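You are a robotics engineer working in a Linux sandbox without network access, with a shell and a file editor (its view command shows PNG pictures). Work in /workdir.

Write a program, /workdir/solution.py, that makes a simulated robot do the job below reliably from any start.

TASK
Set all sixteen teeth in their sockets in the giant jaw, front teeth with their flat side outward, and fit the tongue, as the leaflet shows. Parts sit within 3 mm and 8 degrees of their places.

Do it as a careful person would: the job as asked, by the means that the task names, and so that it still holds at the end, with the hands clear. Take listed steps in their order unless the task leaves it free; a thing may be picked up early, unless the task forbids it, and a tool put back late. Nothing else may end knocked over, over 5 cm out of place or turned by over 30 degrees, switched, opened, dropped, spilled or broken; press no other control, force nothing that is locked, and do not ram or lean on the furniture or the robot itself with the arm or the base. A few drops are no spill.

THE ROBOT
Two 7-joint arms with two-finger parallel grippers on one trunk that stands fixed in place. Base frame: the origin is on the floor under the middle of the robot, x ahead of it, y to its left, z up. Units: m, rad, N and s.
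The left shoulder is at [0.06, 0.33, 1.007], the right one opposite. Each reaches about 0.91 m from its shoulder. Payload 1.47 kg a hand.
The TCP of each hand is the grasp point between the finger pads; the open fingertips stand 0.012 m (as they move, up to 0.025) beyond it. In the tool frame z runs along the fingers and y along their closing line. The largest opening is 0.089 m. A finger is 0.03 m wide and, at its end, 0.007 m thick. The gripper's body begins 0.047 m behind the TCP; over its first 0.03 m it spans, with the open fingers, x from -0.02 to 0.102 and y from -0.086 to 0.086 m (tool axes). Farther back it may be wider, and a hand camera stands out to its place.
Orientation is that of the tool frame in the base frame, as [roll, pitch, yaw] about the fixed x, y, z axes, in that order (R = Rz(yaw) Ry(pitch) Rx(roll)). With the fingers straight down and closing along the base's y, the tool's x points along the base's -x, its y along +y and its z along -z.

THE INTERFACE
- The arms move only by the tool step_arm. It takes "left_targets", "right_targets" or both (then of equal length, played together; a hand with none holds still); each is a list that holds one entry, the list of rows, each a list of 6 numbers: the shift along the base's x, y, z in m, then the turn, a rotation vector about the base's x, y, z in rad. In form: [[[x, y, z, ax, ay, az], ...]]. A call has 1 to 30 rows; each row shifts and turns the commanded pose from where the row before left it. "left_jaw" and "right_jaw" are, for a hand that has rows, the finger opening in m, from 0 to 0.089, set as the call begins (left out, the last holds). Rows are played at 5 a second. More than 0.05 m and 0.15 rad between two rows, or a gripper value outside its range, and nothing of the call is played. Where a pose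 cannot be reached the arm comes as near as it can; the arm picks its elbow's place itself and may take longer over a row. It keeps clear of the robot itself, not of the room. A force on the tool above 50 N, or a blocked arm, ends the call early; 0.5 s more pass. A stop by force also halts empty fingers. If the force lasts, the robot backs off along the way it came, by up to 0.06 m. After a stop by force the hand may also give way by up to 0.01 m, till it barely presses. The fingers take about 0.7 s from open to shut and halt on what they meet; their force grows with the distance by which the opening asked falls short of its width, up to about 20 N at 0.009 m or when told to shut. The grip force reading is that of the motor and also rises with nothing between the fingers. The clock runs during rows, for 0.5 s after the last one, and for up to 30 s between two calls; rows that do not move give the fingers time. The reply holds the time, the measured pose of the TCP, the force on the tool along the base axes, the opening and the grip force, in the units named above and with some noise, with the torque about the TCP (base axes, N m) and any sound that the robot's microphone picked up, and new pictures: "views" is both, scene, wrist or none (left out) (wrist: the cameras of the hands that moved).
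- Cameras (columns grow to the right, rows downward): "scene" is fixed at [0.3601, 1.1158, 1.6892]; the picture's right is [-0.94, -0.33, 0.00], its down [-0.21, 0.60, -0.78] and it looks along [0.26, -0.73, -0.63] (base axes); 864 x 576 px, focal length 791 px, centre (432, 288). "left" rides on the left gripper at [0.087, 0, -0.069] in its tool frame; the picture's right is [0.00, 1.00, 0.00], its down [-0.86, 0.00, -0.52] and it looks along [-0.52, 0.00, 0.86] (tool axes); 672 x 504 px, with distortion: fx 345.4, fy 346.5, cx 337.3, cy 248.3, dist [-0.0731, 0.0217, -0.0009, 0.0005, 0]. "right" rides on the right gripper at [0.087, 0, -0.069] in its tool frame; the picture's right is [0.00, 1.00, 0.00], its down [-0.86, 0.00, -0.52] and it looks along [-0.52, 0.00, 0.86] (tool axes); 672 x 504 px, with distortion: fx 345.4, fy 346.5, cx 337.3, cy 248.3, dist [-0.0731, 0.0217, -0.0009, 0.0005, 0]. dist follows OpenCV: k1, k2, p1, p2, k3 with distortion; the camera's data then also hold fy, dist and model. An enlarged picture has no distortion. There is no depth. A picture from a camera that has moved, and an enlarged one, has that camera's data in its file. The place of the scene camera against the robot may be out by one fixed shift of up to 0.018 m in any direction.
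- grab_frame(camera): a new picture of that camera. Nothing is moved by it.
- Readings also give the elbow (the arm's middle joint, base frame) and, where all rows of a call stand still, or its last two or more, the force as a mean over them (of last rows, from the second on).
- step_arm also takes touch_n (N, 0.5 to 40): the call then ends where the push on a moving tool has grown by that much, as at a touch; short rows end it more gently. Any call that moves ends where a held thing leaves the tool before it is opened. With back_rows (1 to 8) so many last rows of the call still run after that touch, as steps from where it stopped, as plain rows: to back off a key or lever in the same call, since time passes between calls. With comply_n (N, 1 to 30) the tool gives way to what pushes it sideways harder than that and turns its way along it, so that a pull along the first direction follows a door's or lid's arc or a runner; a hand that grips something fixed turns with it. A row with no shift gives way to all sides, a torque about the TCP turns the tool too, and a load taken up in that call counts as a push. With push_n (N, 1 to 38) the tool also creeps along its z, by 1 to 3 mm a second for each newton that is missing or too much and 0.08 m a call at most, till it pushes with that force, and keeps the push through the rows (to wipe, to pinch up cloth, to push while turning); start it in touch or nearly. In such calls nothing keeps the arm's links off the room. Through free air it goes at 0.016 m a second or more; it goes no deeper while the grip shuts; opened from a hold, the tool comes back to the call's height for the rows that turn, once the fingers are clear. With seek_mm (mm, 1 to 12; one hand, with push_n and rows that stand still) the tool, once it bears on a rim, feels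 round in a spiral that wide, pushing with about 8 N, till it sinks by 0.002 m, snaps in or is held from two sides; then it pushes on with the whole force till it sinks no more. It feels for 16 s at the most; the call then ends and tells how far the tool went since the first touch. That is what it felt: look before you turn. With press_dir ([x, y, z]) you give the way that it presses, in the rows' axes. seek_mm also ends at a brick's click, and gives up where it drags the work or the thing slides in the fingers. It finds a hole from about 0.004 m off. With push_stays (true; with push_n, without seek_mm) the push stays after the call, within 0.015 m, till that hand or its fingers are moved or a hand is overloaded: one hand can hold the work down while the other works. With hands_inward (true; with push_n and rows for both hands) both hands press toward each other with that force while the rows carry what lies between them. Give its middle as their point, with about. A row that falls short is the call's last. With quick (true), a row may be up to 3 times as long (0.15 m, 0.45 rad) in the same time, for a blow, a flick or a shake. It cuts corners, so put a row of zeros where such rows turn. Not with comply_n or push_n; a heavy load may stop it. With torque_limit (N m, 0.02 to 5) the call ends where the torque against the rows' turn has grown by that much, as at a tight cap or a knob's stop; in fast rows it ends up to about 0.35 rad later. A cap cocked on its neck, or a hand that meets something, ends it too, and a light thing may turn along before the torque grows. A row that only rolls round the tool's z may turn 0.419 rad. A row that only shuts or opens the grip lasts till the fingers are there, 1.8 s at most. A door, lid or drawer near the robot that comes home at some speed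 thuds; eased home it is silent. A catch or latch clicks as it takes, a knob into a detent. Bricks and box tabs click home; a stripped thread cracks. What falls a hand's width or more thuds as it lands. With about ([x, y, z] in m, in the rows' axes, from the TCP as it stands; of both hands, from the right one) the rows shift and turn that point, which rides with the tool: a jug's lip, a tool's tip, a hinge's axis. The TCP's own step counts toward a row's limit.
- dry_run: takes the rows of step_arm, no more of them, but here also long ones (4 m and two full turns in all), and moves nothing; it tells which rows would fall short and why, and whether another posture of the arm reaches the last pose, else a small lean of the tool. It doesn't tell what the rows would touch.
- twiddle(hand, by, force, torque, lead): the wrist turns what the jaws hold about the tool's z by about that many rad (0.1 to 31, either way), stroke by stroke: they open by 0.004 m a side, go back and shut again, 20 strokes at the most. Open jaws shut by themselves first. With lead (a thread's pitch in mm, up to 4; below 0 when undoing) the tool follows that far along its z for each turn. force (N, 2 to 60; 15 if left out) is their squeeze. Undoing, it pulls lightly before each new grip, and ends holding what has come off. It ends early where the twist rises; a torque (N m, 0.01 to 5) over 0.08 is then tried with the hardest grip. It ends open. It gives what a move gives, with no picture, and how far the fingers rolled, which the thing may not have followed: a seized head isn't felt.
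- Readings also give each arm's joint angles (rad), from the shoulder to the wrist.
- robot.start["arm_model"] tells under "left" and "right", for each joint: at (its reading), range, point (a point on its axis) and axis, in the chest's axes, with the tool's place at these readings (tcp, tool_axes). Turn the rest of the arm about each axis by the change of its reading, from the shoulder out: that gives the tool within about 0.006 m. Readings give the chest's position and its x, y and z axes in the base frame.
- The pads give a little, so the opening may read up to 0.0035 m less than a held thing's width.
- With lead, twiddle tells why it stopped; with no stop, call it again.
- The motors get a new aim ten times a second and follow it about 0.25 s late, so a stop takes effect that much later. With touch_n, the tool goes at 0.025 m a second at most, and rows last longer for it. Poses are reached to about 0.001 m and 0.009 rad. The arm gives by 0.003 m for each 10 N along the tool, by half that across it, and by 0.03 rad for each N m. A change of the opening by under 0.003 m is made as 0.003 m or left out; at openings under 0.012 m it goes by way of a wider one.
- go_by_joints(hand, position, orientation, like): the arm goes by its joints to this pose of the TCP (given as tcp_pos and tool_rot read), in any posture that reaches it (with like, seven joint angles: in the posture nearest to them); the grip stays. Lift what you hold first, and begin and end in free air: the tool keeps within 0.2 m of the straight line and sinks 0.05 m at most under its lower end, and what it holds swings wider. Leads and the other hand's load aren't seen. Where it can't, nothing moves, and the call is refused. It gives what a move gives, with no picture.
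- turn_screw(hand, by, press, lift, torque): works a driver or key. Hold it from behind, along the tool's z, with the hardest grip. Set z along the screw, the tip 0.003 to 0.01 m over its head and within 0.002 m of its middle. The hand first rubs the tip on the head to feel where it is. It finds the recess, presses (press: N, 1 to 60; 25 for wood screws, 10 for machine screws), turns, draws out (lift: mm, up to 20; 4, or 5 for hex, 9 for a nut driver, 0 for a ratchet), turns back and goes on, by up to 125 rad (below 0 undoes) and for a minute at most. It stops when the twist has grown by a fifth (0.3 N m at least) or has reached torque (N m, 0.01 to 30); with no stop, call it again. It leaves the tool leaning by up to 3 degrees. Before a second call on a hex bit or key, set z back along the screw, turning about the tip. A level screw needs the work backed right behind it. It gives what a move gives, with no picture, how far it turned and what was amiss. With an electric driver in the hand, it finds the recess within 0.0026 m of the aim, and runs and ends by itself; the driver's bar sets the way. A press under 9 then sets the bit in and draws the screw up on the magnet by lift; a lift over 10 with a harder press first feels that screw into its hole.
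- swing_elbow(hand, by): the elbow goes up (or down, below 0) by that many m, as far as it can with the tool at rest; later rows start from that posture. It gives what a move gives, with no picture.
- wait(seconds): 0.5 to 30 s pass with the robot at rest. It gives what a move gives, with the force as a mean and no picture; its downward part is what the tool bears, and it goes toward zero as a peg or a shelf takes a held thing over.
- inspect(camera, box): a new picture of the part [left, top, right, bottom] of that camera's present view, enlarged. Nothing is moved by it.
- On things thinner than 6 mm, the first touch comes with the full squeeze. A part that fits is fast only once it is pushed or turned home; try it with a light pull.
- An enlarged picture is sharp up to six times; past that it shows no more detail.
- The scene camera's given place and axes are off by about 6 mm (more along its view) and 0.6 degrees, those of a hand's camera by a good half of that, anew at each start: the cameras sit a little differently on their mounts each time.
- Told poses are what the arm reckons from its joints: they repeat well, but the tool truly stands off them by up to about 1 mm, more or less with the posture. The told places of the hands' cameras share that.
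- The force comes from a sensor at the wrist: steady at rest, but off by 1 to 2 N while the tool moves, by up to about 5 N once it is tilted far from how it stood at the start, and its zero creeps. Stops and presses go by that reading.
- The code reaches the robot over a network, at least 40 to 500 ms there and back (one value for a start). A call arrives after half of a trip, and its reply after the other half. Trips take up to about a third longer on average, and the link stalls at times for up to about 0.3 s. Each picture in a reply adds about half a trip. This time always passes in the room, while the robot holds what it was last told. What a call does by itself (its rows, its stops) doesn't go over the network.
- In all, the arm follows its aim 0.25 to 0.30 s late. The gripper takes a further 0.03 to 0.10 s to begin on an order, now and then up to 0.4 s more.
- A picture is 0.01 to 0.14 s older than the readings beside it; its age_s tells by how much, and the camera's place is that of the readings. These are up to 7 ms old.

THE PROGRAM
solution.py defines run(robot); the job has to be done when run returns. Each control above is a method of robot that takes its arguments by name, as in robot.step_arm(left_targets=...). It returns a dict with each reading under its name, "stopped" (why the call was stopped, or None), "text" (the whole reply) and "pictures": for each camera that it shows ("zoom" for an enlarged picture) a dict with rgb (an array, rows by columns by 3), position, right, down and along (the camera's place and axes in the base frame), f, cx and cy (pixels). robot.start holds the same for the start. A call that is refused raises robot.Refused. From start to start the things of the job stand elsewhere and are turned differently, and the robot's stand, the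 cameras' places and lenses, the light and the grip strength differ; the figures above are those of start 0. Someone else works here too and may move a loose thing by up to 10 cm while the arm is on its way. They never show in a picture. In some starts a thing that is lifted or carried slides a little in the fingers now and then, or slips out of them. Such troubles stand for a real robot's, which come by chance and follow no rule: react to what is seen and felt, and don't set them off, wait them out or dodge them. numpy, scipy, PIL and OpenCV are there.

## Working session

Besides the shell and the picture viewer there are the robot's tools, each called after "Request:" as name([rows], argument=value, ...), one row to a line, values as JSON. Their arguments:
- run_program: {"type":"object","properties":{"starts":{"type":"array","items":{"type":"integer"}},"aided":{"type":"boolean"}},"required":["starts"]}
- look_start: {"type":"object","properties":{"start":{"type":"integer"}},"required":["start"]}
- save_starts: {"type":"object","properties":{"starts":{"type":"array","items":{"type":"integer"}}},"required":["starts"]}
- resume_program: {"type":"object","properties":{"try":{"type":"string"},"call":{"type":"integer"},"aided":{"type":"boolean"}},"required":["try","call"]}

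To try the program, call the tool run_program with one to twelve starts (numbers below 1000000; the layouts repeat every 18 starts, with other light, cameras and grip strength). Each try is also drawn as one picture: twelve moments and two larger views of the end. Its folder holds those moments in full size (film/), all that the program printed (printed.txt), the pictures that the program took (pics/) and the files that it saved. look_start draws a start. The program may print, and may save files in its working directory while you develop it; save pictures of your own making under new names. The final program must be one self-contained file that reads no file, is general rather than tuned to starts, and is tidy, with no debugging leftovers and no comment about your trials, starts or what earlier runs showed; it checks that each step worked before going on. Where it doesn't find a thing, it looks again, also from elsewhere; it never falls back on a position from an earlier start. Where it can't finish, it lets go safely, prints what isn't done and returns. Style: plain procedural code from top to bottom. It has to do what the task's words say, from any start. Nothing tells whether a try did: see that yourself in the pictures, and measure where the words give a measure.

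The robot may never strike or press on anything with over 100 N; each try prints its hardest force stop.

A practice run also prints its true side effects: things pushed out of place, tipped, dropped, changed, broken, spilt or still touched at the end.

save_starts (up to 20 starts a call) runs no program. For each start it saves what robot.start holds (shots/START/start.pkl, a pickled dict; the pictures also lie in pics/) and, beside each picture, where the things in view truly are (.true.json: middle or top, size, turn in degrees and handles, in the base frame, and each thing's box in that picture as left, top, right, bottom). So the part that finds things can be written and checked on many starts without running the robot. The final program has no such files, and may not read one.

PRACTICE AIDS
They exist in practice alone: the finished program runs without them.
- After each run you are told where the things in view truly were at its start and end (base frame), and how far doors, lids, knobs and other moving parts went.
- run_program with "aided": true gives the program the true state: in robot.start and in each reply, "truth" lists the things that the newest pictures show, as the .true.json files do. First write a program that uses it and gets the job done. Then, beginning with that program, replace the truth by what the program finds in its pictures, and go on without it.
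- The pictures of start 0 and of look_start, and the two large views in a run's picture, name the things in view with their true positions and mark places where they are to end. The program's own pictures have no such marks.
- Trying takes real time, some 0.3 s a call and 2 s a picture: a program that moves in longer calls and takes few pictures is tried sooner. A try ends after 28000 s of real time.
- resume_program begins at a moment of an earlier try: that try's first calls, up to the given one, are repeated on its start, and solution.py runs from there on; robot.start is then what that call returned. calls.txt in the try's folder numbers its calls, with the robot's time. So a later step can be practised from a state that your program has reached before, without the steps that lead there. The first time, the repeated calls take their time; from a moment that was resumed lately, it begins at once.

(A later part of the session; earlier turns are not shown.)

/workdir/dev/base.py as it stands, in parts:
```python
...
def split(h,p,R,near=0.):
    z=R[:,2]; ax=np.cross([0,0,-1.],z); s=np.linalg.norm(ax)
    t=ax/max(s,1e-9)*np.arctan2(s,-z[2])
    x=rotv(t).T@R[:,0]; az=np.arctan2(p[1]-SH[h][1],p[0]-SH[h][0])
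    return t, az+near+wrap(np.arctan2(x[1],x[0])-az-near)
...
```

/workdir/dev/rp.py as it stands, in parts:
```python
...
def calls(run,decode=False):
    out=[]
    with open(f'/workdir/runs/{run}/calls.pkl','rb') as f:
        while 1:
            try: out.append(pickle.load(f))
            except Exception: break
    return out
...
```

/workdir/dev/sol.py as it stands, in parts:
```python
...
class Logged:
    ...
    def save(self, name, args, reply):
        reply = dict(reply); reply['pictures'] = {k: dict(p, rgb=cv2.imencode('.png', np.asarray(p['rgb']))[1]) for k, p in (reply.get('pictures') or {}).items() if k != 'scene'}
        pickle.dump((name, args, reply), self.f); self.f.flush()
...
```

```bash
cd /workdir && sed -n 1230,1545p solution.py; ls runs/032_start126/film; ls runs/032_start126/pics | wc -l
```

```text
    part.update(found)
    note_if_seated(job, part)
    return views


def first_look(job, views):
    """Finds the cameras' colours and the hands' errors by the table and the jaw. Returns the jaw's pose or None."""
    job.gains = {hand: white_balance([v for v in views if v['hand'] == hand]) for hand in HANDS}
    for v in views:
        v['gain'] = job.gains[v['hand']]
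    jaw = find_jaw(views, ())
    if jaw is None:
        return None
    result = calibrate(circle_jaw(job, 'left', jaw) + circle_jaw(job, 'right', jaw), views, jaw)
    if result is None:
        return None
    jaw, job.errors = result
    for v in views:
        corrected(v, job.errors[v['hand']])
    return jaw


def survey(job):
    """Looks over the whole table and finds everything anew. False if the jaw is not to be found."""
    for _ in range(4):
        views = sweep(job)
        jaw = first_look(job, views) if job.jaw is None else find_jaw(views, filled(job))
        if jaw is not None:
            break
    else:
        return False
    set_jaw(job, jaw)
    job.trays = find_trays(views)
    job.clutter, job.table = find_clutter(views, jaw, job.trays)
    job.surface = surface_map(fixed_solids(jaw, job.trays), job.clutter)
    job.parts = seated(job)
    for _ in range(2):    # a second search, with all known parts masked, finds those that lie up against others
        if sum(p['score'] > 0.6 for p in job.parts) < len(SOCKETS):
            job.parts += find_parts(without(views, job.parts), job.surface, job.table, job.parts)
    job.stale = False
    for part in [p for p in job.parts if p['socket'] is None and (p['score'] < 0.66 or tilt_of(p['T']) > 20 * DEG)]:
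        look_closely(job, part)
    return True


def sits_home(job, views, part):
    """Whether the views show a seated part at the bottom of its socket."""
    kind, seat = KINDS[part['kind']], part['T']
    views = without(views, others(job, part))
    T, found = fit(views, seat, part_shapes(part['kind'], False), (3, 2, 1.5), (1.5, 1.5, 4, .5, .5, 4))
    shift = carry(inv(seat) @ T, [kind['middle']])[0] - kind['middle']
    return agreement(found) > 0.4 and norm(shift) < 2.2 * MM


def check_jaw(job):
    """Looks at the jaw from all sides and strikes off what does not sit as it should."""
    views = sum((circle_jaw(job, hand, job.jaw) for hand in HANDS), [])
    jaw, found = fit(without(views, job.parts), job.jaw, jaw_shapes(filled(job)), (4, 2, 1.5), ON_TABLE)
    if agreement(found, MM) < 0.35:
        job.stale = True
        return
    set_jaw(job, jaw)
    for part in [p for p in seated(job) if not sits_home(job, views, p)]:
        part['socket'] = None
        look_closely(job, part)


# ---------------------------------------------------------------- picking and placing

def backed_off(tool, distance):
    """The tool pose drawn back as nearly straight up as the pads allow."""
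    way = Z - tool[:3, 1] * tool[2, 1]
    return frame(at=way / norm(way) * distance) @ tool


def fail(job, hand, tool):
    """Notes a pose that did not work, so that the planner prefers others."""
    job.failures.append((hand, tool))


def hover_over(part, tool, width):
    """The tool pose drawn back till the fingers are well above the part."""
    depth = body_of(part)[:, 2].max() - carry(tool, finger_points(width))[:, 2].min()
    return backed_off(tool, max(HOVER, 1.2 * depth + 0.006))


def still_there(job, hand, part):
    """An enlarged view of the part, or None if it is no longer where it was."""
    views = without([close_up(job, hand, part)], seated(job))
    seen = refine(views, part['kind'], part['T'], (2, 2, 2, 1.5, 1.5, 1.5))
    return views if seen['shows'] > 0.4 and norm(middle_of(seen) - middle_of(part)) < 0.004 else None


def pick(job, part, views, hand, grip, width):
    """Takes hold of the part and lifts it. False if that did not work."""
    goal = part['T'] @ grip
    latest = travel(job, hand, hover_over(part, goal, width), width + 2 * SLACK) and still_there(job, hand, part)
    if not latest:
        fail(job, hand, goal)
        return False
    part['T'] = refine(views + latest * 2, part['kind'], part['T'], (1, 1, 2, 2, 2, 1), (2, 1.5))['T']
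    goal = part['T'] @ grip
    move(job, {hand: [hover_over(part, goal, width), goal]}, step=0.004, rest=0, touch_n=3)
    if close(tool_of(job, hand), goal, 3, 3):
        set_fingers(job, hand, 0)
        if -0.0035 < opening(job, hand) - width < 0.003:
            part.update(grip=inv(part['T']) @ tool_of(job, hand), width=opening(job, hand))
            job.carrying = hand, part
            if move(job, {hand: [raised(tool_of(job, hand), 0.03)]}, step=0.01, rest=0) or not holds(job, hand):
                return True
        set_fingers(job, hand, width + 2 * SLACK)
        job.carrying = None
    fail(job, hand, goal)
    move(job, {hand: [backed_off(tool_of(job, hand), HOVER)]}, step=0.02, rest=0)
    return False


def push(job, hand, begin, end):
    """Sets the shut fingers down beside a part and shoves it along."""
    if not (travel(job, hand, raised(begin, 0.06), 0) and move(job, {hand: [begin]}, step=0.004, rest=0, touch_n=3)
            and move(job, {hand: [end]}, step=0.003, rest=0, touch_n=3)):
        fail(job, hand, begin)
    back = frame(at=(begin - end)[:3, 3] * 0.003 / apart(begin, end)[0]) @ tool_of(job, hand)
    move(job, {hand: [back, raised(back, HOVER)]}, step=0.01)
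    job.stale = True


def holds(job, hand):
    return opening(job, hand) > 0.004


def see_grip(job, hand, part):
    """Measures how the part sits in the fingers now."""
    kind, tool = KINDS[part['kind']], tool_of(job, hand)
    inside = inv(part['grip'])
    view = photo(job, hand, carry(tool @ inside, [kind['middle'] * 0.8])[0], kind['field'])
    view['hidden'][:int(view['centre'][1] + 0.67 * view['f'])] = 0
    shapes = [(carry(inside, body), likeness, count) for body, _, count in part_shapes(part['kind'], True)]
    T, _ = fit([view], tool, shapes, (2, 1.5, 1), (.7, .5, 1, .4, .7, .4), carry(inside, [kind['middle']])[0])
    part['grip'] = inv(T @ inside) @ tool
    part['T'] = tool @ inv(part['grip'])


def see_seat(job, hand, part, stop):
    """Measures anew where the jaw or the tray of this stop is. False if it has been moved away."""
    if stop['on'] == 'table':
        return True
    if stop['on'] == 'jaw':
        shapes = jaw_shapes(filled(job))
    else:
        empty = [hole for hole in HOLES if hole['on'] == stop['on'] and is_free(job, seat_of(job, hole), part)]
        shapes = tray_shapes(stop['on']) + [(rim_of(hole), darkness, 14) for hole in empty]
    views = without([photo(job, hand)], job.parts)
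    T, found = fit(views, anchor(job, stop), shapes, (4, 3, 2, 1.5), (.01, .01, 2, 4, 4, .01))
    if agreement(found, MM) < 0.35:
        job.stale = True
        return False
    if stop['on'] == 'jaw':
        set_jaw(job, T)
    else:
        job.trays[stop['on']] = T
    return True


def goal_of(job, part, stop):
    """The tool pose at which the held part is let go at this stop."""
    return raised(seat_of(job, stop), stop['lift']) @ part['grip']


def replan(job, hand, part, barred):
    """The best stop for the part as it is held now, or None."""
    clear_round(job, part)
    held = dict(T=part['grip'], width=part['width'], cost=np.inf)
    grips = {key: np.concatenate([[held[key]], values]) for key, values in grips_for(part).items()}
    start = np.full((2, len(grips['T'])), np.inf)
    start[HANDS.index(hand), 0] = 0
    return plan(job, part, grips, start, barred, 40)[0].get('stop')


def lower(job, hand, part, stop):
    """Lowers the held part into its stop, and feels to each side if it lands on the rim. True once it is in."""
    goal = goal_of(job, part, stop)
    along = np.cross(goal[:3, 1], Z)
    sides = np.array([along, np.cross(along, Z)]) / norm(along) * (0.002 if part['kind'] == 'tongue' else 0.004)
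    for offset in ((0, 0), (1, 0), (-1, 0), (2, 0), (-2, 0), (0, .7), (0, -.7)):
        aim = frame(at=offset @ sides) @ goal
        move(job, {hand: [raised(aim, 0.034)]}, step=0.015, rest=0)
        move(job, {hand: [aim]}, step=0.004, rest=0, touch_n=3)
        short = (tool_of(job, hand) - aim)[2, 3]
        if not holds(job, hand):
            return False
        if short < max(0.006, stop.get('depth', 0.022) - stop['lift'] - 0.01):
            return True
        move(job, {hand: [raised(aim, max(0.034, short + 0.005))]}, step=0.01, rest=0)
    return False


def place(job, hand, part, stop):
    """Takes the held part to its stop, or else to the next best, and lets go. Returns where it was left, or None."""
    barred = []
    while stop and abs(opening(job, hand) - part['width']) < 0.003:
        if (bring(job, hand, raised(goal_of(job, part, stop), 0.06)) and abs(opening(job, hand) - part['width']) < 0.003
                and see_seat(job, hand, part, stop)):
            see_grip(job, hand, part)
            if lower(job, hand, part, stop):
                let_go(job, hand)
                return stop
        if holds(job, hand):
            fail(job, hand, goal_of(job, part, stop))
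            barred.append(stop['on'])
            stop = replan(job, hand, part, barred)
    set_down(job)
    return None


def let_go(job, hand):
    set_fingers(job, hand, min(opening(job, hand) + 2 * SLACK + MM, 0.089))
    job.carrying = None
    move(job, {hand: [backed_off(tool_of(job, hand), HOVER)]}, step=0.015)


def set_down(job):
    """Leaves what is still held on an open spot of the table, whichever way up."""
    (hand, part), job.carrying = job.carrying or (None, None), None
    if hand is None or not holds(job, hand):
        return
    points, merit = open_spots(job, part)
    spot = points.reshape(-1, 2)[(merit - np.maximum(norm(points - SHOULDER[hand][:2], axis=-1) - 0.68, 0)).argmax()]
    goal = frame([0, 0, bearing(hand, spot)], [*spot, TABLE + 0.02]) @ FINGERS_DOWN @ frame([0, 25 * DEG, 0])
    bring(job, hand, above(goal))
    move(job, {hand: [goal]}, step=0.004, rest=0, touch_n=2)
    let_go(job, hand)


def shift_part(job, part):
    """Brings a loose part one move nearer to its socket. False if there is no such move."""
    name, expected = part['kind'], middle_of(part)
    views = look_closely(job, part)
    if views is None or norm(middle_of(part) - expected) > 0.012:
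        job.stale = True
    if job.stale or part['kind'] != name or part['socket'] is not None:
        return True
    clear_round(job, part)
    grips = grips_for(part)
    best, onward = plan(job, part, grips, grip_costs(job, grips, part['T']) + grips['cost'])
    shove = best['cost'] > 40 and plan_push(job, part, grips, onward, best['cost'])
    if shove:
        push(job, *shove)
    if shove or 'stop' not in best:
        return bool(shove)
    hand = best['hand']
    if not pick(job, part, views, hand, best['grip'], best['width']):
        return True
    stop = place(job, hand, part, best['stop'])
    if stop is None:
        job.stale = True
        return True
    part.update(T=seat_of(job, stop), socket=stop.get('socket'))
    if stop['on'] == 'jaw' and not sits_home(job, [close_up(job, hand, part)], part):
        part['socket'] = None
        if look_closely(job, part) is None:
            job.stale = True
    return True


def fit_all(job, name):
    """Fills the sockets of one kind, the handiest part first."""
    searches, stuck = 0, []
    for _ in range(10 + 2 * len(missing(job, name))):
        if not missing(job, name) or job.stale and not survey(job):
            return
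        loose = [p for p in job.parts
                 if p['kind'] == name and p['socket'] is None and not any(overlap(p, s) for s in stuck)]
        if loose:
            part = min(loose, key=lambda p: (tilt_of(p['T']) > 20 * DEG, p['T'][0, 3]))
            stuck = [] if shift_part(job, part) else stuck + [part]
        elif searches == 2:
            return
        else:
            job.stale, searches, stuck = True, searches + 1, []


def assemble(job):
    """Fits the parts in the leaflet's order and checks them. True if all sit as they should."""
    for name in KINDS:
        fit_all(job, name)
    if job.stale and not survey(job):
        return False
    check_jaw(job)
    return len(seated(job)) == len(SOCKETS) and not job.stale


def run(robot):
    """Does the job. While `job.stale` is set, what is known of the table has to be looked at anew."""
    job = SimpleNamespace(robot=robot, now=dict(robot.start), cameras={}, jaw=None, parts=[], failures=[], sweeps=0,
                          stale=True, carrying=None, errors={hand: np.zeros(9) for hand in HANDS},
                          gains={hand: np.ones(3, np.float32) for hand in HANDS})
    for hand in HANDS:
        view = make_view(robot.start['pictures'][hand], hand, tool_of(job, hand), 0.089, np.zeros(9), job.gains[hand])
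        job.cameras[hand] = dict(view, T=inv(view['tool']) @ view['T'])
    for _ in range(3):
        try:
            if assemble(job):
                break
        except (robot.Refused, ValueError, IndexError, cv2.error) as trouble:
            print('A step went wrong:', trouble)
            set_down(job)
            job.stale = True
    for hand in HANDS:
        park(job, hand)
    left = [f'{len(missing(job, name))} x {name}' for name in KINDS if missing(job, name)]
    print('Not fitted: ' + ', '.join(left) if left else 'All sixteen teeth and the tongue are in place.')
00_0s.png
01_50s.png
02_99s.png
03_164s.png
04_261s.png
05_368s.png
06_568s.png
07_744s.png
08_922s.png
09_1137s.png
10_1330s.png
11_1587s.png
890
```

```bash
cd /workdir && python -c "
from PIL import Image
a=Image.open('runs/032_start126/film/00_0s.png');b=Image.open('runs/032_start126/film/11_1587s.png');print(a.size)
w,h=a.size
m=Image.new('RGB',(w*2,h));m.paste(a,(0,0));m.paste(b,(w,0));m.save('dev/m126.png')
"; ls runs/032_start126/pics | head -20; cat dev/mont.py; cat dev/t35.py; python - <<'E'
import re
L=[l.split() for l in open('/workdir/runs/032_start126/calls.txt')]
ab={'go_by_joints':'J','step_arm':'s','grab_frame':'g','inspect':'i','wait':'w'}
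s=''.join(ab.get(l[3],'?') for l in L)
for i in range(0,len(s),100): print(i+1,L[i][1],s[i:i+100])
E
```

```text
(640, 400)
000_left.json
000_left.png
000_right.json
000_right.png
000_scene.json
000_scene.png
005_left.json
005_left.png
006_right.json
006_right.png
008_left.json
008_left.png
009_right.json
009_right.png
012_left.json
012_left.png
013_right.json
013_right.png
015_left.json
015_left.png
import sys,cv2,numpy as np
def mont(ims,out,cols=3,w=560):
    g=[]
    for im in ims:
        if isinstance(im,str): im=cv2.imread(im)
        g.append(cv2.resize(im,(w,int(round(im.shape[0]*w/im.shape[1]))),interpolation=cv2.INTER_AREA if im.shape[1]>w else cv2.INTER_CUBIC))
    H=max(i.shape[0] for i in g)
    g=[np.pad(i,((0,H-i.shape[0]),(0,0),(0,0))) for i in g]
    while len(g)%cols: g.append(np.zeros_like(g[0]))
    cv2.imwrite(out,np.vstack([np.hstack(g[i:i+cols]) for i in range(0,len(g),cols)]))
if __name__=='__main__':
    mont(sys.argv[4:],sys.argv[1],int(sys.argv[2]),int(sys.argv[3]))
from t19 import *
import pickle,time
np.set_printoptions(precision=1,suppress=True,linewidth=200)
for run in sys.argv[1:]:
    V,Zs,jaw0=first(run); t=time.time()
    jaw,e=calibrate(Zs,V,jaw0)
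    for v in V: corrected(v,e[v['hand']])
    trays=find_trays(V); clutter,table=find_clutter(V,jaw,trays); surface=surface_map(fixed_solids(jaw,trays),clutter)
    P=[]
    for _ in range(2):
        if sum(p['score']>0.6 for p in P)<17: P+=find_parts(without(V,P),surface,table,P)
    print(run[9:],''.join(sorted(p['kind'][0] for p in P)),[sol._desc(p) for p in P if p['score']<.7 or tilt_of(p['T'])>2],'%.0fs'%(time.time()-t),flush=True)
1 3.6 JJsggsggsggsggsggsggsggsggsggsggJJsiJsisJsiJsiJJsiJsisJsiJsiJJsisisiJsisisiJsissssgissssisJJsisisiJs
101 150.5 issssgissssisJsisisiJsissssgissssisJJsisisiJsissssgissssisJJsisisiJsissssgissssisJJsisisiJsissssgiss
201 317.8 ssisJsisisiJsissssgissssisJJsisisiJJsissssgissssisJsisisiJsissssgissssisJJsisisiJsissssgissssisJJsis
301 474.8 isiJsissssgissssisJJsisisiJJsissssgissssisJsisisiJsissssgissssisJJsisisiJsissssgissssisJsisisiJsisss
401 640.1 sgisssssJsisisiJJsissssgissssisJsisisiJsisJsisisiJsisisiJJsggsggsggsggsggsggsggsggsggsggJJsisisiJsis
501 773.1 isiJJsggsggsggsggsggsggsggsggsggsggJJsisisiJsisisiJsisisiJJsggsggsggsggsggsggsggsggsggsggJJsisisiJsi
601 903.3 sisiJsisisiJsissssisssssJsisisiJsisisiJJsggsggsggsggsggsggsggsggsggsggJJsisisiJsisisiJsisisiJsisssss
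701 1069.0 isssssJsisisiJJsggsggsggsggsggsggsggsggsggsggJJsisisiJJsisisiJJsissssgissssisJsiJsisJsiJsiJJsiJsisJs
801 1208.1 iJsiJJsisisiJJsggsggsggsggsggsggsggsggsggsggJJsisisiJsisisiJJsggsggsggsggsggsggsggsggsggsggJJsisisiJ
901 1350.1 sisisiJsisisiJsiJsisJsiJsiJJsiJsisJsiJsiJJsisisiJJsggsggsggsggsggsggsggsggsggsggJJsggsggsggsggsggsgg
1001 1495.1 sggsggsggsggJJsisisiJsisisiJsisisiJsiJsisJsiJsiJJsiJsisJsiJsiJ
```

View /workdir/dev/m126.png

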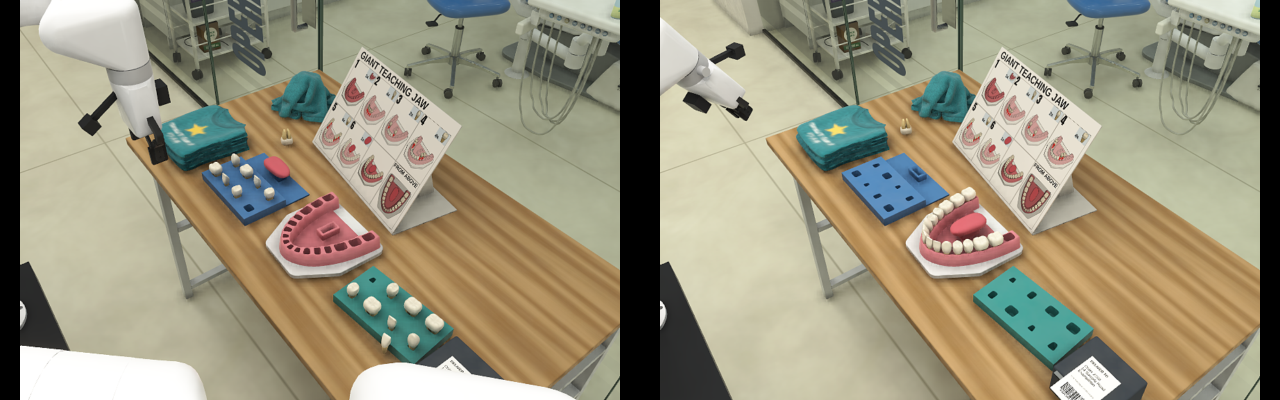

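```bash
cd /workdir && ls dev | tr '\n' ' '; echo; cat dev/build.py; cat dev/dbg.py; cat dev/t19.py; cat dev/sub.py; ls runs/032_start126/pics | grep png | tr '\n' ' '
```

```text
P.pkl W.pkl __pycache__ ba1.py ba2.pkl ba2.py ba3.py ba4.py base.py build.py cal10.pkl cal10.py cal12.pkl cal16.pkl cal9.pkl core.py crowns.pkl dbg.py dr.py end_027.png end_028.png end_030.png endv.py ev.png final_027.py geo.py inj_drop.py inj_drop2.py inj_move.py inj_res.py inj_tongue.py jobs.pkl jobs2.pkl m111.png m126.png mc_tongue0.txt mc_tooth0.txt meas1.py meas2.py meas3.py mk_exp1.py mont.py o1.txt o2.txt p1.py p1_drag.py p1_old.py p1_v2.py p1_v3.py p1_v4.py p1_v5.py p1_v6.py p1_v7.py p2.py p2_drag.py p2_v2.py p2_v3.py p2_v4.py p2_v5.py p2_v6.py p2_v7.py replay.py rp.py shape1.py sheet.py show.py sm.py sol.py sol_v3.py sub.py t1.py t10.py t11.py t12.py t13.py t14.py t15.py t16.py t17.py t18.py t19.py t2.py t20.py t21.py t22.py t23.py t24.py t25.py t26.py t27.py t28.py t29.py t3.py t30.py t31.py t32.py t33.py t34.py t35.py t4.py t5.py t6.py t7.py t8.py t9.py truth.pkl vp.py 
import sys,re
s=open('/workdir/dev/p1.py').read()+open('/workdir/dev/p2.py').read()
open('/workdir/dev/sol.py','w').write(s+open('/workdir/dev/dbg.py').read())
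if sys.argv[1:]==['final']: s=''.join(l for l in s.splitlines(True) if not l.lstrip().startswith('DBG'))
else: s+=''.join(open('/workdir/dev/'+f).read() for f in ['dbg.py']+sys.argv[1:])
open('/workdir/solution.py','w').write(s); compile(s,'s','exec')


# ---- development harness
import pickle, time, os, sys
np.set_printoptions(suppress=True, linewidth=200, precision=1)
_J = [None]; _LOG = [None]; _N = [0]
def DBG(*a):
    if _LOG[0] is None: _LOG[0] = open(os.environ.get('DBGLOG', 'log.txt'), 'w')
    print('%4d %5.0f' % (_N[0], _J[0].now['time'] if _J[0] else 0), *a, file=_LOG[0], flush=True)
def DBG_job(job): _J[0] = job
def _desc(p):
    T = p['T']; return f"{p['kind'][:3]} {(middle_of(p) * 1e3 - [0, 0, 740])} tilt {tilt_of(T) / DEG:.0f} yaw {np.arctan2(T[1, 1], T[0, 1]) / DEG:.0f} sc {p['score']:.2f}/{p['shows']:.2f}"
def _true(p):
    tr = [t for t in _J[0].now.get('truth') or [] if t['name'].endswith('tooth') or t['name'] == 'tongue']
    if not tr: return ''
    c = carry(p['T'], [[0, 0, KINDS[p['kind']]['crown'][:, 2].max() / 2]])[0]
    t = min(tr, key=lambda t: norm(c - t['centre']))
    return f"| true {t['name'][:3]} d {(t['centre'] - c) * 1e3} tilt {t['tilt']} yaw {(t['yaw'] + 90) % 360 - 180:.0f}"
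def DBG_part(tag, p, old):
    DBG(tag, 'None' if p is None else _desc(p) + ' moved %.1f %.0f ' % (norm(middle_of(p) - middle_of(old)) * 1e3, apart(p['T'], old['T'])[1] / DEG) + _true(p))
def DBG_survey(job):
    DBG('SURVEY jaw', job.jaw[:3, 3] * 1e3, '%.1f' % (turn_of(job.jaw)[2] / DEG), 'trays', [(T[:2, 3] * 1e3, round(turn_of(T)[2] / DEG)) for T in job.trays.values()], 
        ' '.join('%s%.0f' % (p['kind'][0], 100 * p['score']) for p in job.parts if p['socket'] is None))
def DBG_plan(job, part, best):
    if 'stop' not in best: return DBG('NOPLAN')
    g, stop = best['grip'], best['stop']; l = [(np.pi - tilt_of(X @ g)) / DEG for X in (part['T'], seat_of(job, stop))]
    G = grips_for(part); k = abs(G['T'] - g).sum((1, 2)).argmin()
    DBG('PLAN', part['kind'], best['hand'], 'pinch', k // 2400, 'across', (-1, -.5, 0, .5, 1)[k // 5 % 5], 'inset', (3, 4.5, 6, 8, 12)[k % 5], 'lean %.0f>%.0f' % tuple(l), 'cost %.1f' % best['cost'], stop['on'], stop.get('socket'), 'lift', stop['lift'] * 1e3)
def DBG_move(job, ways):
    for h, poses in ways.items():
        d, a = apart(tool_of(job, h), poses[-1])
        if d > 0.002 or a > 1.5 * DEG: DBG('SHORT', h, '%.1f mm %.1f deg' % (d * 1e3, a / DEG), poses[-1][:3, 3] * 1e3, 'lean %.0f' % (180 - tilt_of(poses[-1]) / DEG), 'stretch %.0f' % (stretch(h, poses[-1]) * 1e3), np.array(job.now[h + '_joint angles']))
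def DBG_fly(job, h, T, like):
    d, a = apart(tool_of(job, h), T); q = np.array(job.now[h + '_joint angles'])
    if d > 0.003 or a > 2 * DEG or abs(q - like).max() > 0.9 or job.now['stopped']: DBG('FLY', h, '%.1f mm %.1f deg' % (d * 1e3, a / DEG), q, np.array(like), job.now['stopped'])
def DBG_grip(job, hand, part, best):
    D = inv(tool_of(job, hand)) @ best[1]; c = carry(inv(part['grip']), [KINDS[part['kind']]['middle']])
    DBG('grip', (carry(D, c) - c)[0] * 1e3, turn_of(D) / DEG, '%.2f' % best[0], _true(dict(part, T=best[1] @ inv(part['grip']))))
class Logged:
    def __init__(self, robot):
        self.r = robot; self.start = robot.start; self.Refused = robot.Refused; self.f = open('calls.pkl', 'wb'); self.save('start', {}, robot.start)
    def save(self, name, args, reply):
        reply = dict(reply); reply['pictures'] = {k: dict(p, rgb=cv2.imencode('.png', np.asarray(p['rgb']))[1]) for k, p in (reply.get('pictures') or {}).items() if k != 'scene'}
        pickle.dump((name, args, reply), self.f); self.f.flush()
    def __getattr__(self, name):
        def f(**a):
            r = getattr(self.r, name)(**a); _N[0] += 1; self.save(name, a, r); return r
        return f
_run = run
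def run(robot):
    t = time.process_time(); _run(Logged(robot)); DBG('END cpu %.0f' % (time.process_time() - t))
# redo the first look of a run from its saved pictures
import os; os.environ['DBGLOG']='/tmp/l.txt'
import sol,json,glob,sys
from sol import *
CAM=frame(at=[.087,0,-.069]); CAM[:3,:3]=np.c_[[0,1,0],[-.857,0,-.515],[-.515,0,.857]]
def load(f,hand):
    p=json.load(open(f[:-3]+'json')); p['rgb']=cv2.imread(f)[...,::-1].copy()
    T=frame(at=p['position']); T[:3,:3]=np.c_[p['right'],p['down'],p['along']]
    return make_view(p,hand,T@inv(CAM),0.015,np.zeros(9),np.ones(3,np.float32))
def first(run,k=0):
    F=sorted(glob.glob(f'../runs/{run}/pics/*.png'),key=lambda f:int(f.split('/')[-1].split('_')[0]))[3:][28*k:28*k+28]
    V=[load(f,f.split('_')[-1][:-4]) for f in F[:20]]; Zs=[load(f,HANDS[i//4]) for i,f in enumerate(F[20:])]
    g={h:white_balance([v for v in V if v['hand']==h]) for h in HANDS}
    for v in V+Zs: v['gain']=g[v['hand']]
    return V,Zs,find_jaw(V,())
def draw(Zs,jaw):
    ims=[]
    for v in Zs:
        im=v['rgb'][...,::-1].copy()
        for body,_,_ in jaw_shapes(()): cv2.polylines(im,[(cv2.convexHull(project(v,carry(jaw,body)).astype(np.float32))*16).astype(np.int32)],True,(0,255,0),1,cv2.LINE_AA,4)
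        ims.append(im)
    return ims
if __name__=='__main__':
  from mont import mont
  for k in range(2):
    V,Zs,jaw=first(sys.argv[1],k); print(jaw[:3,3]*1e3,turn_of(jaw)/DEG)
    if k==0: a=draw(Zs,jaw)
    jaw,m,w=calibrate(Zs,jaw); print(jaw[:3,3]*1e3,turn_of(jaw)/DEG,'%.2f'%w,[(turn_of(T)/DEG,T[:3,3]*1e3) for T in m.values()])
    print(['%.2f'%agreement(outlines([v],jaw,jaw_shapes(()),1.5*MM),1.2*MM) for v in Zs])
    if k==0: mont(draw(Zs,jaw),'../v/a.png',4,400)
def sub(f,*pairs):
    s=open(f).read()
    for a,b in zip(pairs[::2],pairs[1::2]):
        assert s.count(a)==1,(s.count(a),a); s=s.replace(a,b)
    open(f,'w').write(s)
000_left.png 000_right.png 000_scene.png 005_left.png 006_right.png 008_left.png 009_right.png 012_left.png 013_right.png 015_left.png 016_right.png 019_left.png 020_right.png 022_left.png 023_right.png 026_left.png 027_right.png 029_left.png 030_right.png 033_left.png 034_right.png 036_left.png 037_right.png 042_zoom.png 046_zoom.png 051_zoom.png 055_zoom.png 060_zoom.png 064_zoom.png 068_zoom.png 072_zoom.png 077_zoom.png 080_zoom.png 082_zoom.png 086_zoom.png 088_zoom.png 090_zoom.png 094_zoom.png 1001_zoom.png 1005_zoom.png 1007_zoom.png 1009_zoom.png 100_left.png 1013_left.png 1014_right.png 1016_left.png 1017_right.png 1019_left.png 101_zoom.png 1020_right.png 1022_left.png 1023_right.png 1025_left.png 1026_right.png 1028_left.png 1029_right.png 1031_left.png 1032_right.png 1034_left.png 1035_right.png 1037_left.png 1038_right.png 1040_left.png 1041_right.png 1046_left.png 1047_right.png 1049_left.png 1050_right.png 1052_left.png 1053_right.png 1055_left.png 1056_right.png 1058_left.png 1059_right.png 1061_left.png 1062_right.png 1064_left.png 1065_right.png 1067_left.png 1068_right.png 1070_left.png 1071_right.png 1073_left.png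 1074_right.png 1078_zoom.png 107_zoom.png 1080_zoom.png 1082_zoom.png 1085_zoom.png 1087_zoom.png 1089_zoom.png 1092_zoom.png 1094_zoom.png 1096_zoom.png 1099_zoom.png 1102_zoom.png 1107_zoom.png 1110_zoom.png 1114_zoom.png 1117_zoom.png 1121_zoom.png 1124_zoom.png 113_zoom.png 116_zoom.png 118_zoom.png 121_zoom.png 128_right.png 129_zoom.png 134_zoom.png 139_zoom.png 141_zoom.png 143_zoom.png 147_zoom.png 153_right.png 154_zoom.png 159_zoom.png 165_zoom.png 167_zoom.png 169_zoom.png 173_zoom.png 179_left.png 180_zoom.png 185_zoom.png 191_zoom.png 193_zoom.png 195_zoom.png 199_zoom.png 204_right.png 205_zoom.png 211_zoom.png 216_zoom.png 218_zoom.png 221_zoom.png 224_zoom.png 230_left.png 231_zoom.png 236_zoom.png 240_zoom.png 242_zoom.png 245_zoom.png 248_zoom.png 253_left.png 254_zoom.png 260_zoom.png 265_zoom.png 267_zoom.png 269_zoom.png 274_zoom.png 279_left.png 280_zoom.png 286_zoom.png 290_zoom.png 292_zoom.png 294_zoom.png 297_zoom.png 303_left.png 304_zoom.png 309_zoom.png 315_zoom.png 317_zoom.png 319_zoom.png 322_zoom.png 328_right.png 329_zoom.png 334_zoom.png 339_zoom.png 341_zoom.png 343_zoom.png 347_zoom.png 352_left.png 353_zoom.png 358_zoom.png 364_zoom.png 366_zoom.png 368_zoom.png 372_zoom.png 377_left.png 378_zoom.png 384_zoom.png 388_zoom.png 390_zoom.png 392_zoom.png 395_zoom.png 401_left.png 402_zoom.png 407_zoom.png 412_zoom.png 414_zoom.png 416_zoom.png 419_zoom.png 425_right.png 426_zoom.png 431_zoom.png 435_zoom.png 437_zoom.png 439_zoom.png 443_zoom.png 448_right.png 449_zoom.png 457_zoom.png 459_zoom.png 461_zoom.png 466_zoom.png 471_left.png 472_zoom.png 477_zoom.png 481_zoom.png 483_zoom.png 485_zoom.png 489_zoom.png 493_zoom.png 495_zoom.png 497_zoom.png 500_zoom.png 502_zoom.png 504_zoom.png 508_left.png 509_right.png 511_left.png 512_right.png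 514_left.png 515_right.png 517_left.png 518_right.png 520_left.png 521_right.png 524_left.png 525_right.png 527_left.png 528_right.png 530_left.png 531_right.png 533_left.png 534_right.png 536_left.png 537_right.png 541_zoom.png 543_zoom.png 545_zoom.png 548_zoom.png 550_zoom.png 552_zoom.png 557_left.png 558_right.png 560_left.png 561_right.png 563_left.png 564_right.png 566_left.png 567_right.png 569_left.png 570_right.png 572_left.png 573_right.png 575_left.png 576_right.png 578_left.png 579_right.png 581_left.png 582_right.png 584_left.png 585_right.png 589_zoom.png 591_zoom.png 594_zoom.png 597_zoom.png 599_zoom.png 601_zoom.png 604_zoom.png 606_zoom.png 608_zoom.png 612_left.png 613_right.png 615_left.png 616_right.png 618_left.png 619_right.png 621_left.png 622_right.png 624_left.png 625_right.png 627_left.png 628_right.png 631_left.png 632_right.png 634_left.png 635_right.png 637_left.png 638_right.png 640_left.png 641_right.png 645_zoom.png 647_zoom.png 649_zoom.png 652_zoom.png 654_zoom.png 656_zoom.png 659_zoom.png 661_zoom.png 664_zoom.png 667_zoom.png 672_zoom.png 680_zoom.png 682_zoom.png 685_zoom.png 688_zoom.png 690_zoom.png 692_zoom.png 696_left.png 697_right.png 699_left.png 700_right.png 702_left.png 703_right.png 705_left.png 706_right.png 708_left.png 709_right.png 711_left.png 712_right.png 714_left.png 715_right.png 717_left.png 718_right.png 720_left.png 721_right.png 723_left.png 724_right.png 728_zoom.png 730_zoom.png 732_zoom.png 736_zoom.png 738_zoom.png 740_zoom.png 743_zoom.png 745_zoom.png 747_zoom.png 750_zoom.png 756_zoom.png 765_zoom.png 767_zoom.png 769_zoom.png 773_left.png 774_right.png 776_left.png 777_right.png 779_left.png 780_right.png 782_left.png 783_right.png 785_left.png 786_right.png 788_left.png 789_right.png 791_left.png 792_right.png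 794_left.png 795_right.png 797_left.png 798_right.png 800_left.png 801_right.png 805_zoom.png 807_zoom.png 809_zoom.png 814_zoom.png 816_zoom.png 818_zoom.png 822_zoom.png 827_left.png 828_zoom.png 833_zoom.png 837_zoom.png 840_zoom.png 844_zoom.png 847_zoom.png 852_zoom.png 855_zoom.png 859_zoom.png 862_zoom.png 866_zoom.png 868_zoom.png 870_zoom.png 874_left.png 875_right.png 877_left.png 878_right.png 880_left.png 881_right.png 883_left.png 884_right.png 886_left.png 887_right.png 889_left.png 890_right.png 892_left.png 893_right.png 895_left.png 896_right.png 899_left.png 900_right.png 902_left.png 903_right.png 907_zoom.png 909_zoom.png 911_zoom.png 914_zoom.png 916_zoom.png 918_zoom.png 922_left.png 923_right.png 925_left.png 926_right.png 928_left.png 929_right.png 931_left.png 932_right.png 934_left.png 935_right.png 937_left.png 938_right.png 940_left.png 941_right.png 943_left.png 944_right.png 947_left.png 948_right.png 950_left.png 951_right.png 955_zoom.png 957_zoom.png 959_zoom.png 962_zoom.png 964_zoom.png 966_zoom.png 969_zoom.png 971_zoom.png 973_zoom.png 976_zoom.png 979_zoom.png 983_zoom.png 986_zoom.png 990_zoom.png 994_zoom.png 998_zoom.png 
```

```bash
cd /workdir && P=runs/032_start126/pics; python dev/mont.py v/a.png 6 320 $(for n in 077 080 082 086 088 090 457 459 461 466 472 477 481 483 485 489 493 495 497 500 502 504 541 543 545 548 550 552 589 591 594 597 599 601 604 606; do echo $P/${n}_zoom.png; done); python dev/mont.py v/b.png 6 320 $(for n in 608 645 647 649 652 654 656 659 661 664 667 672 680 682 685 688 690 692 728 730 732 736 738 740 743 745 747 750 756 765 767 769 805 807 809 866; do echo $P/${n}_zoom.png; done)
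```

```text
(no output)
```

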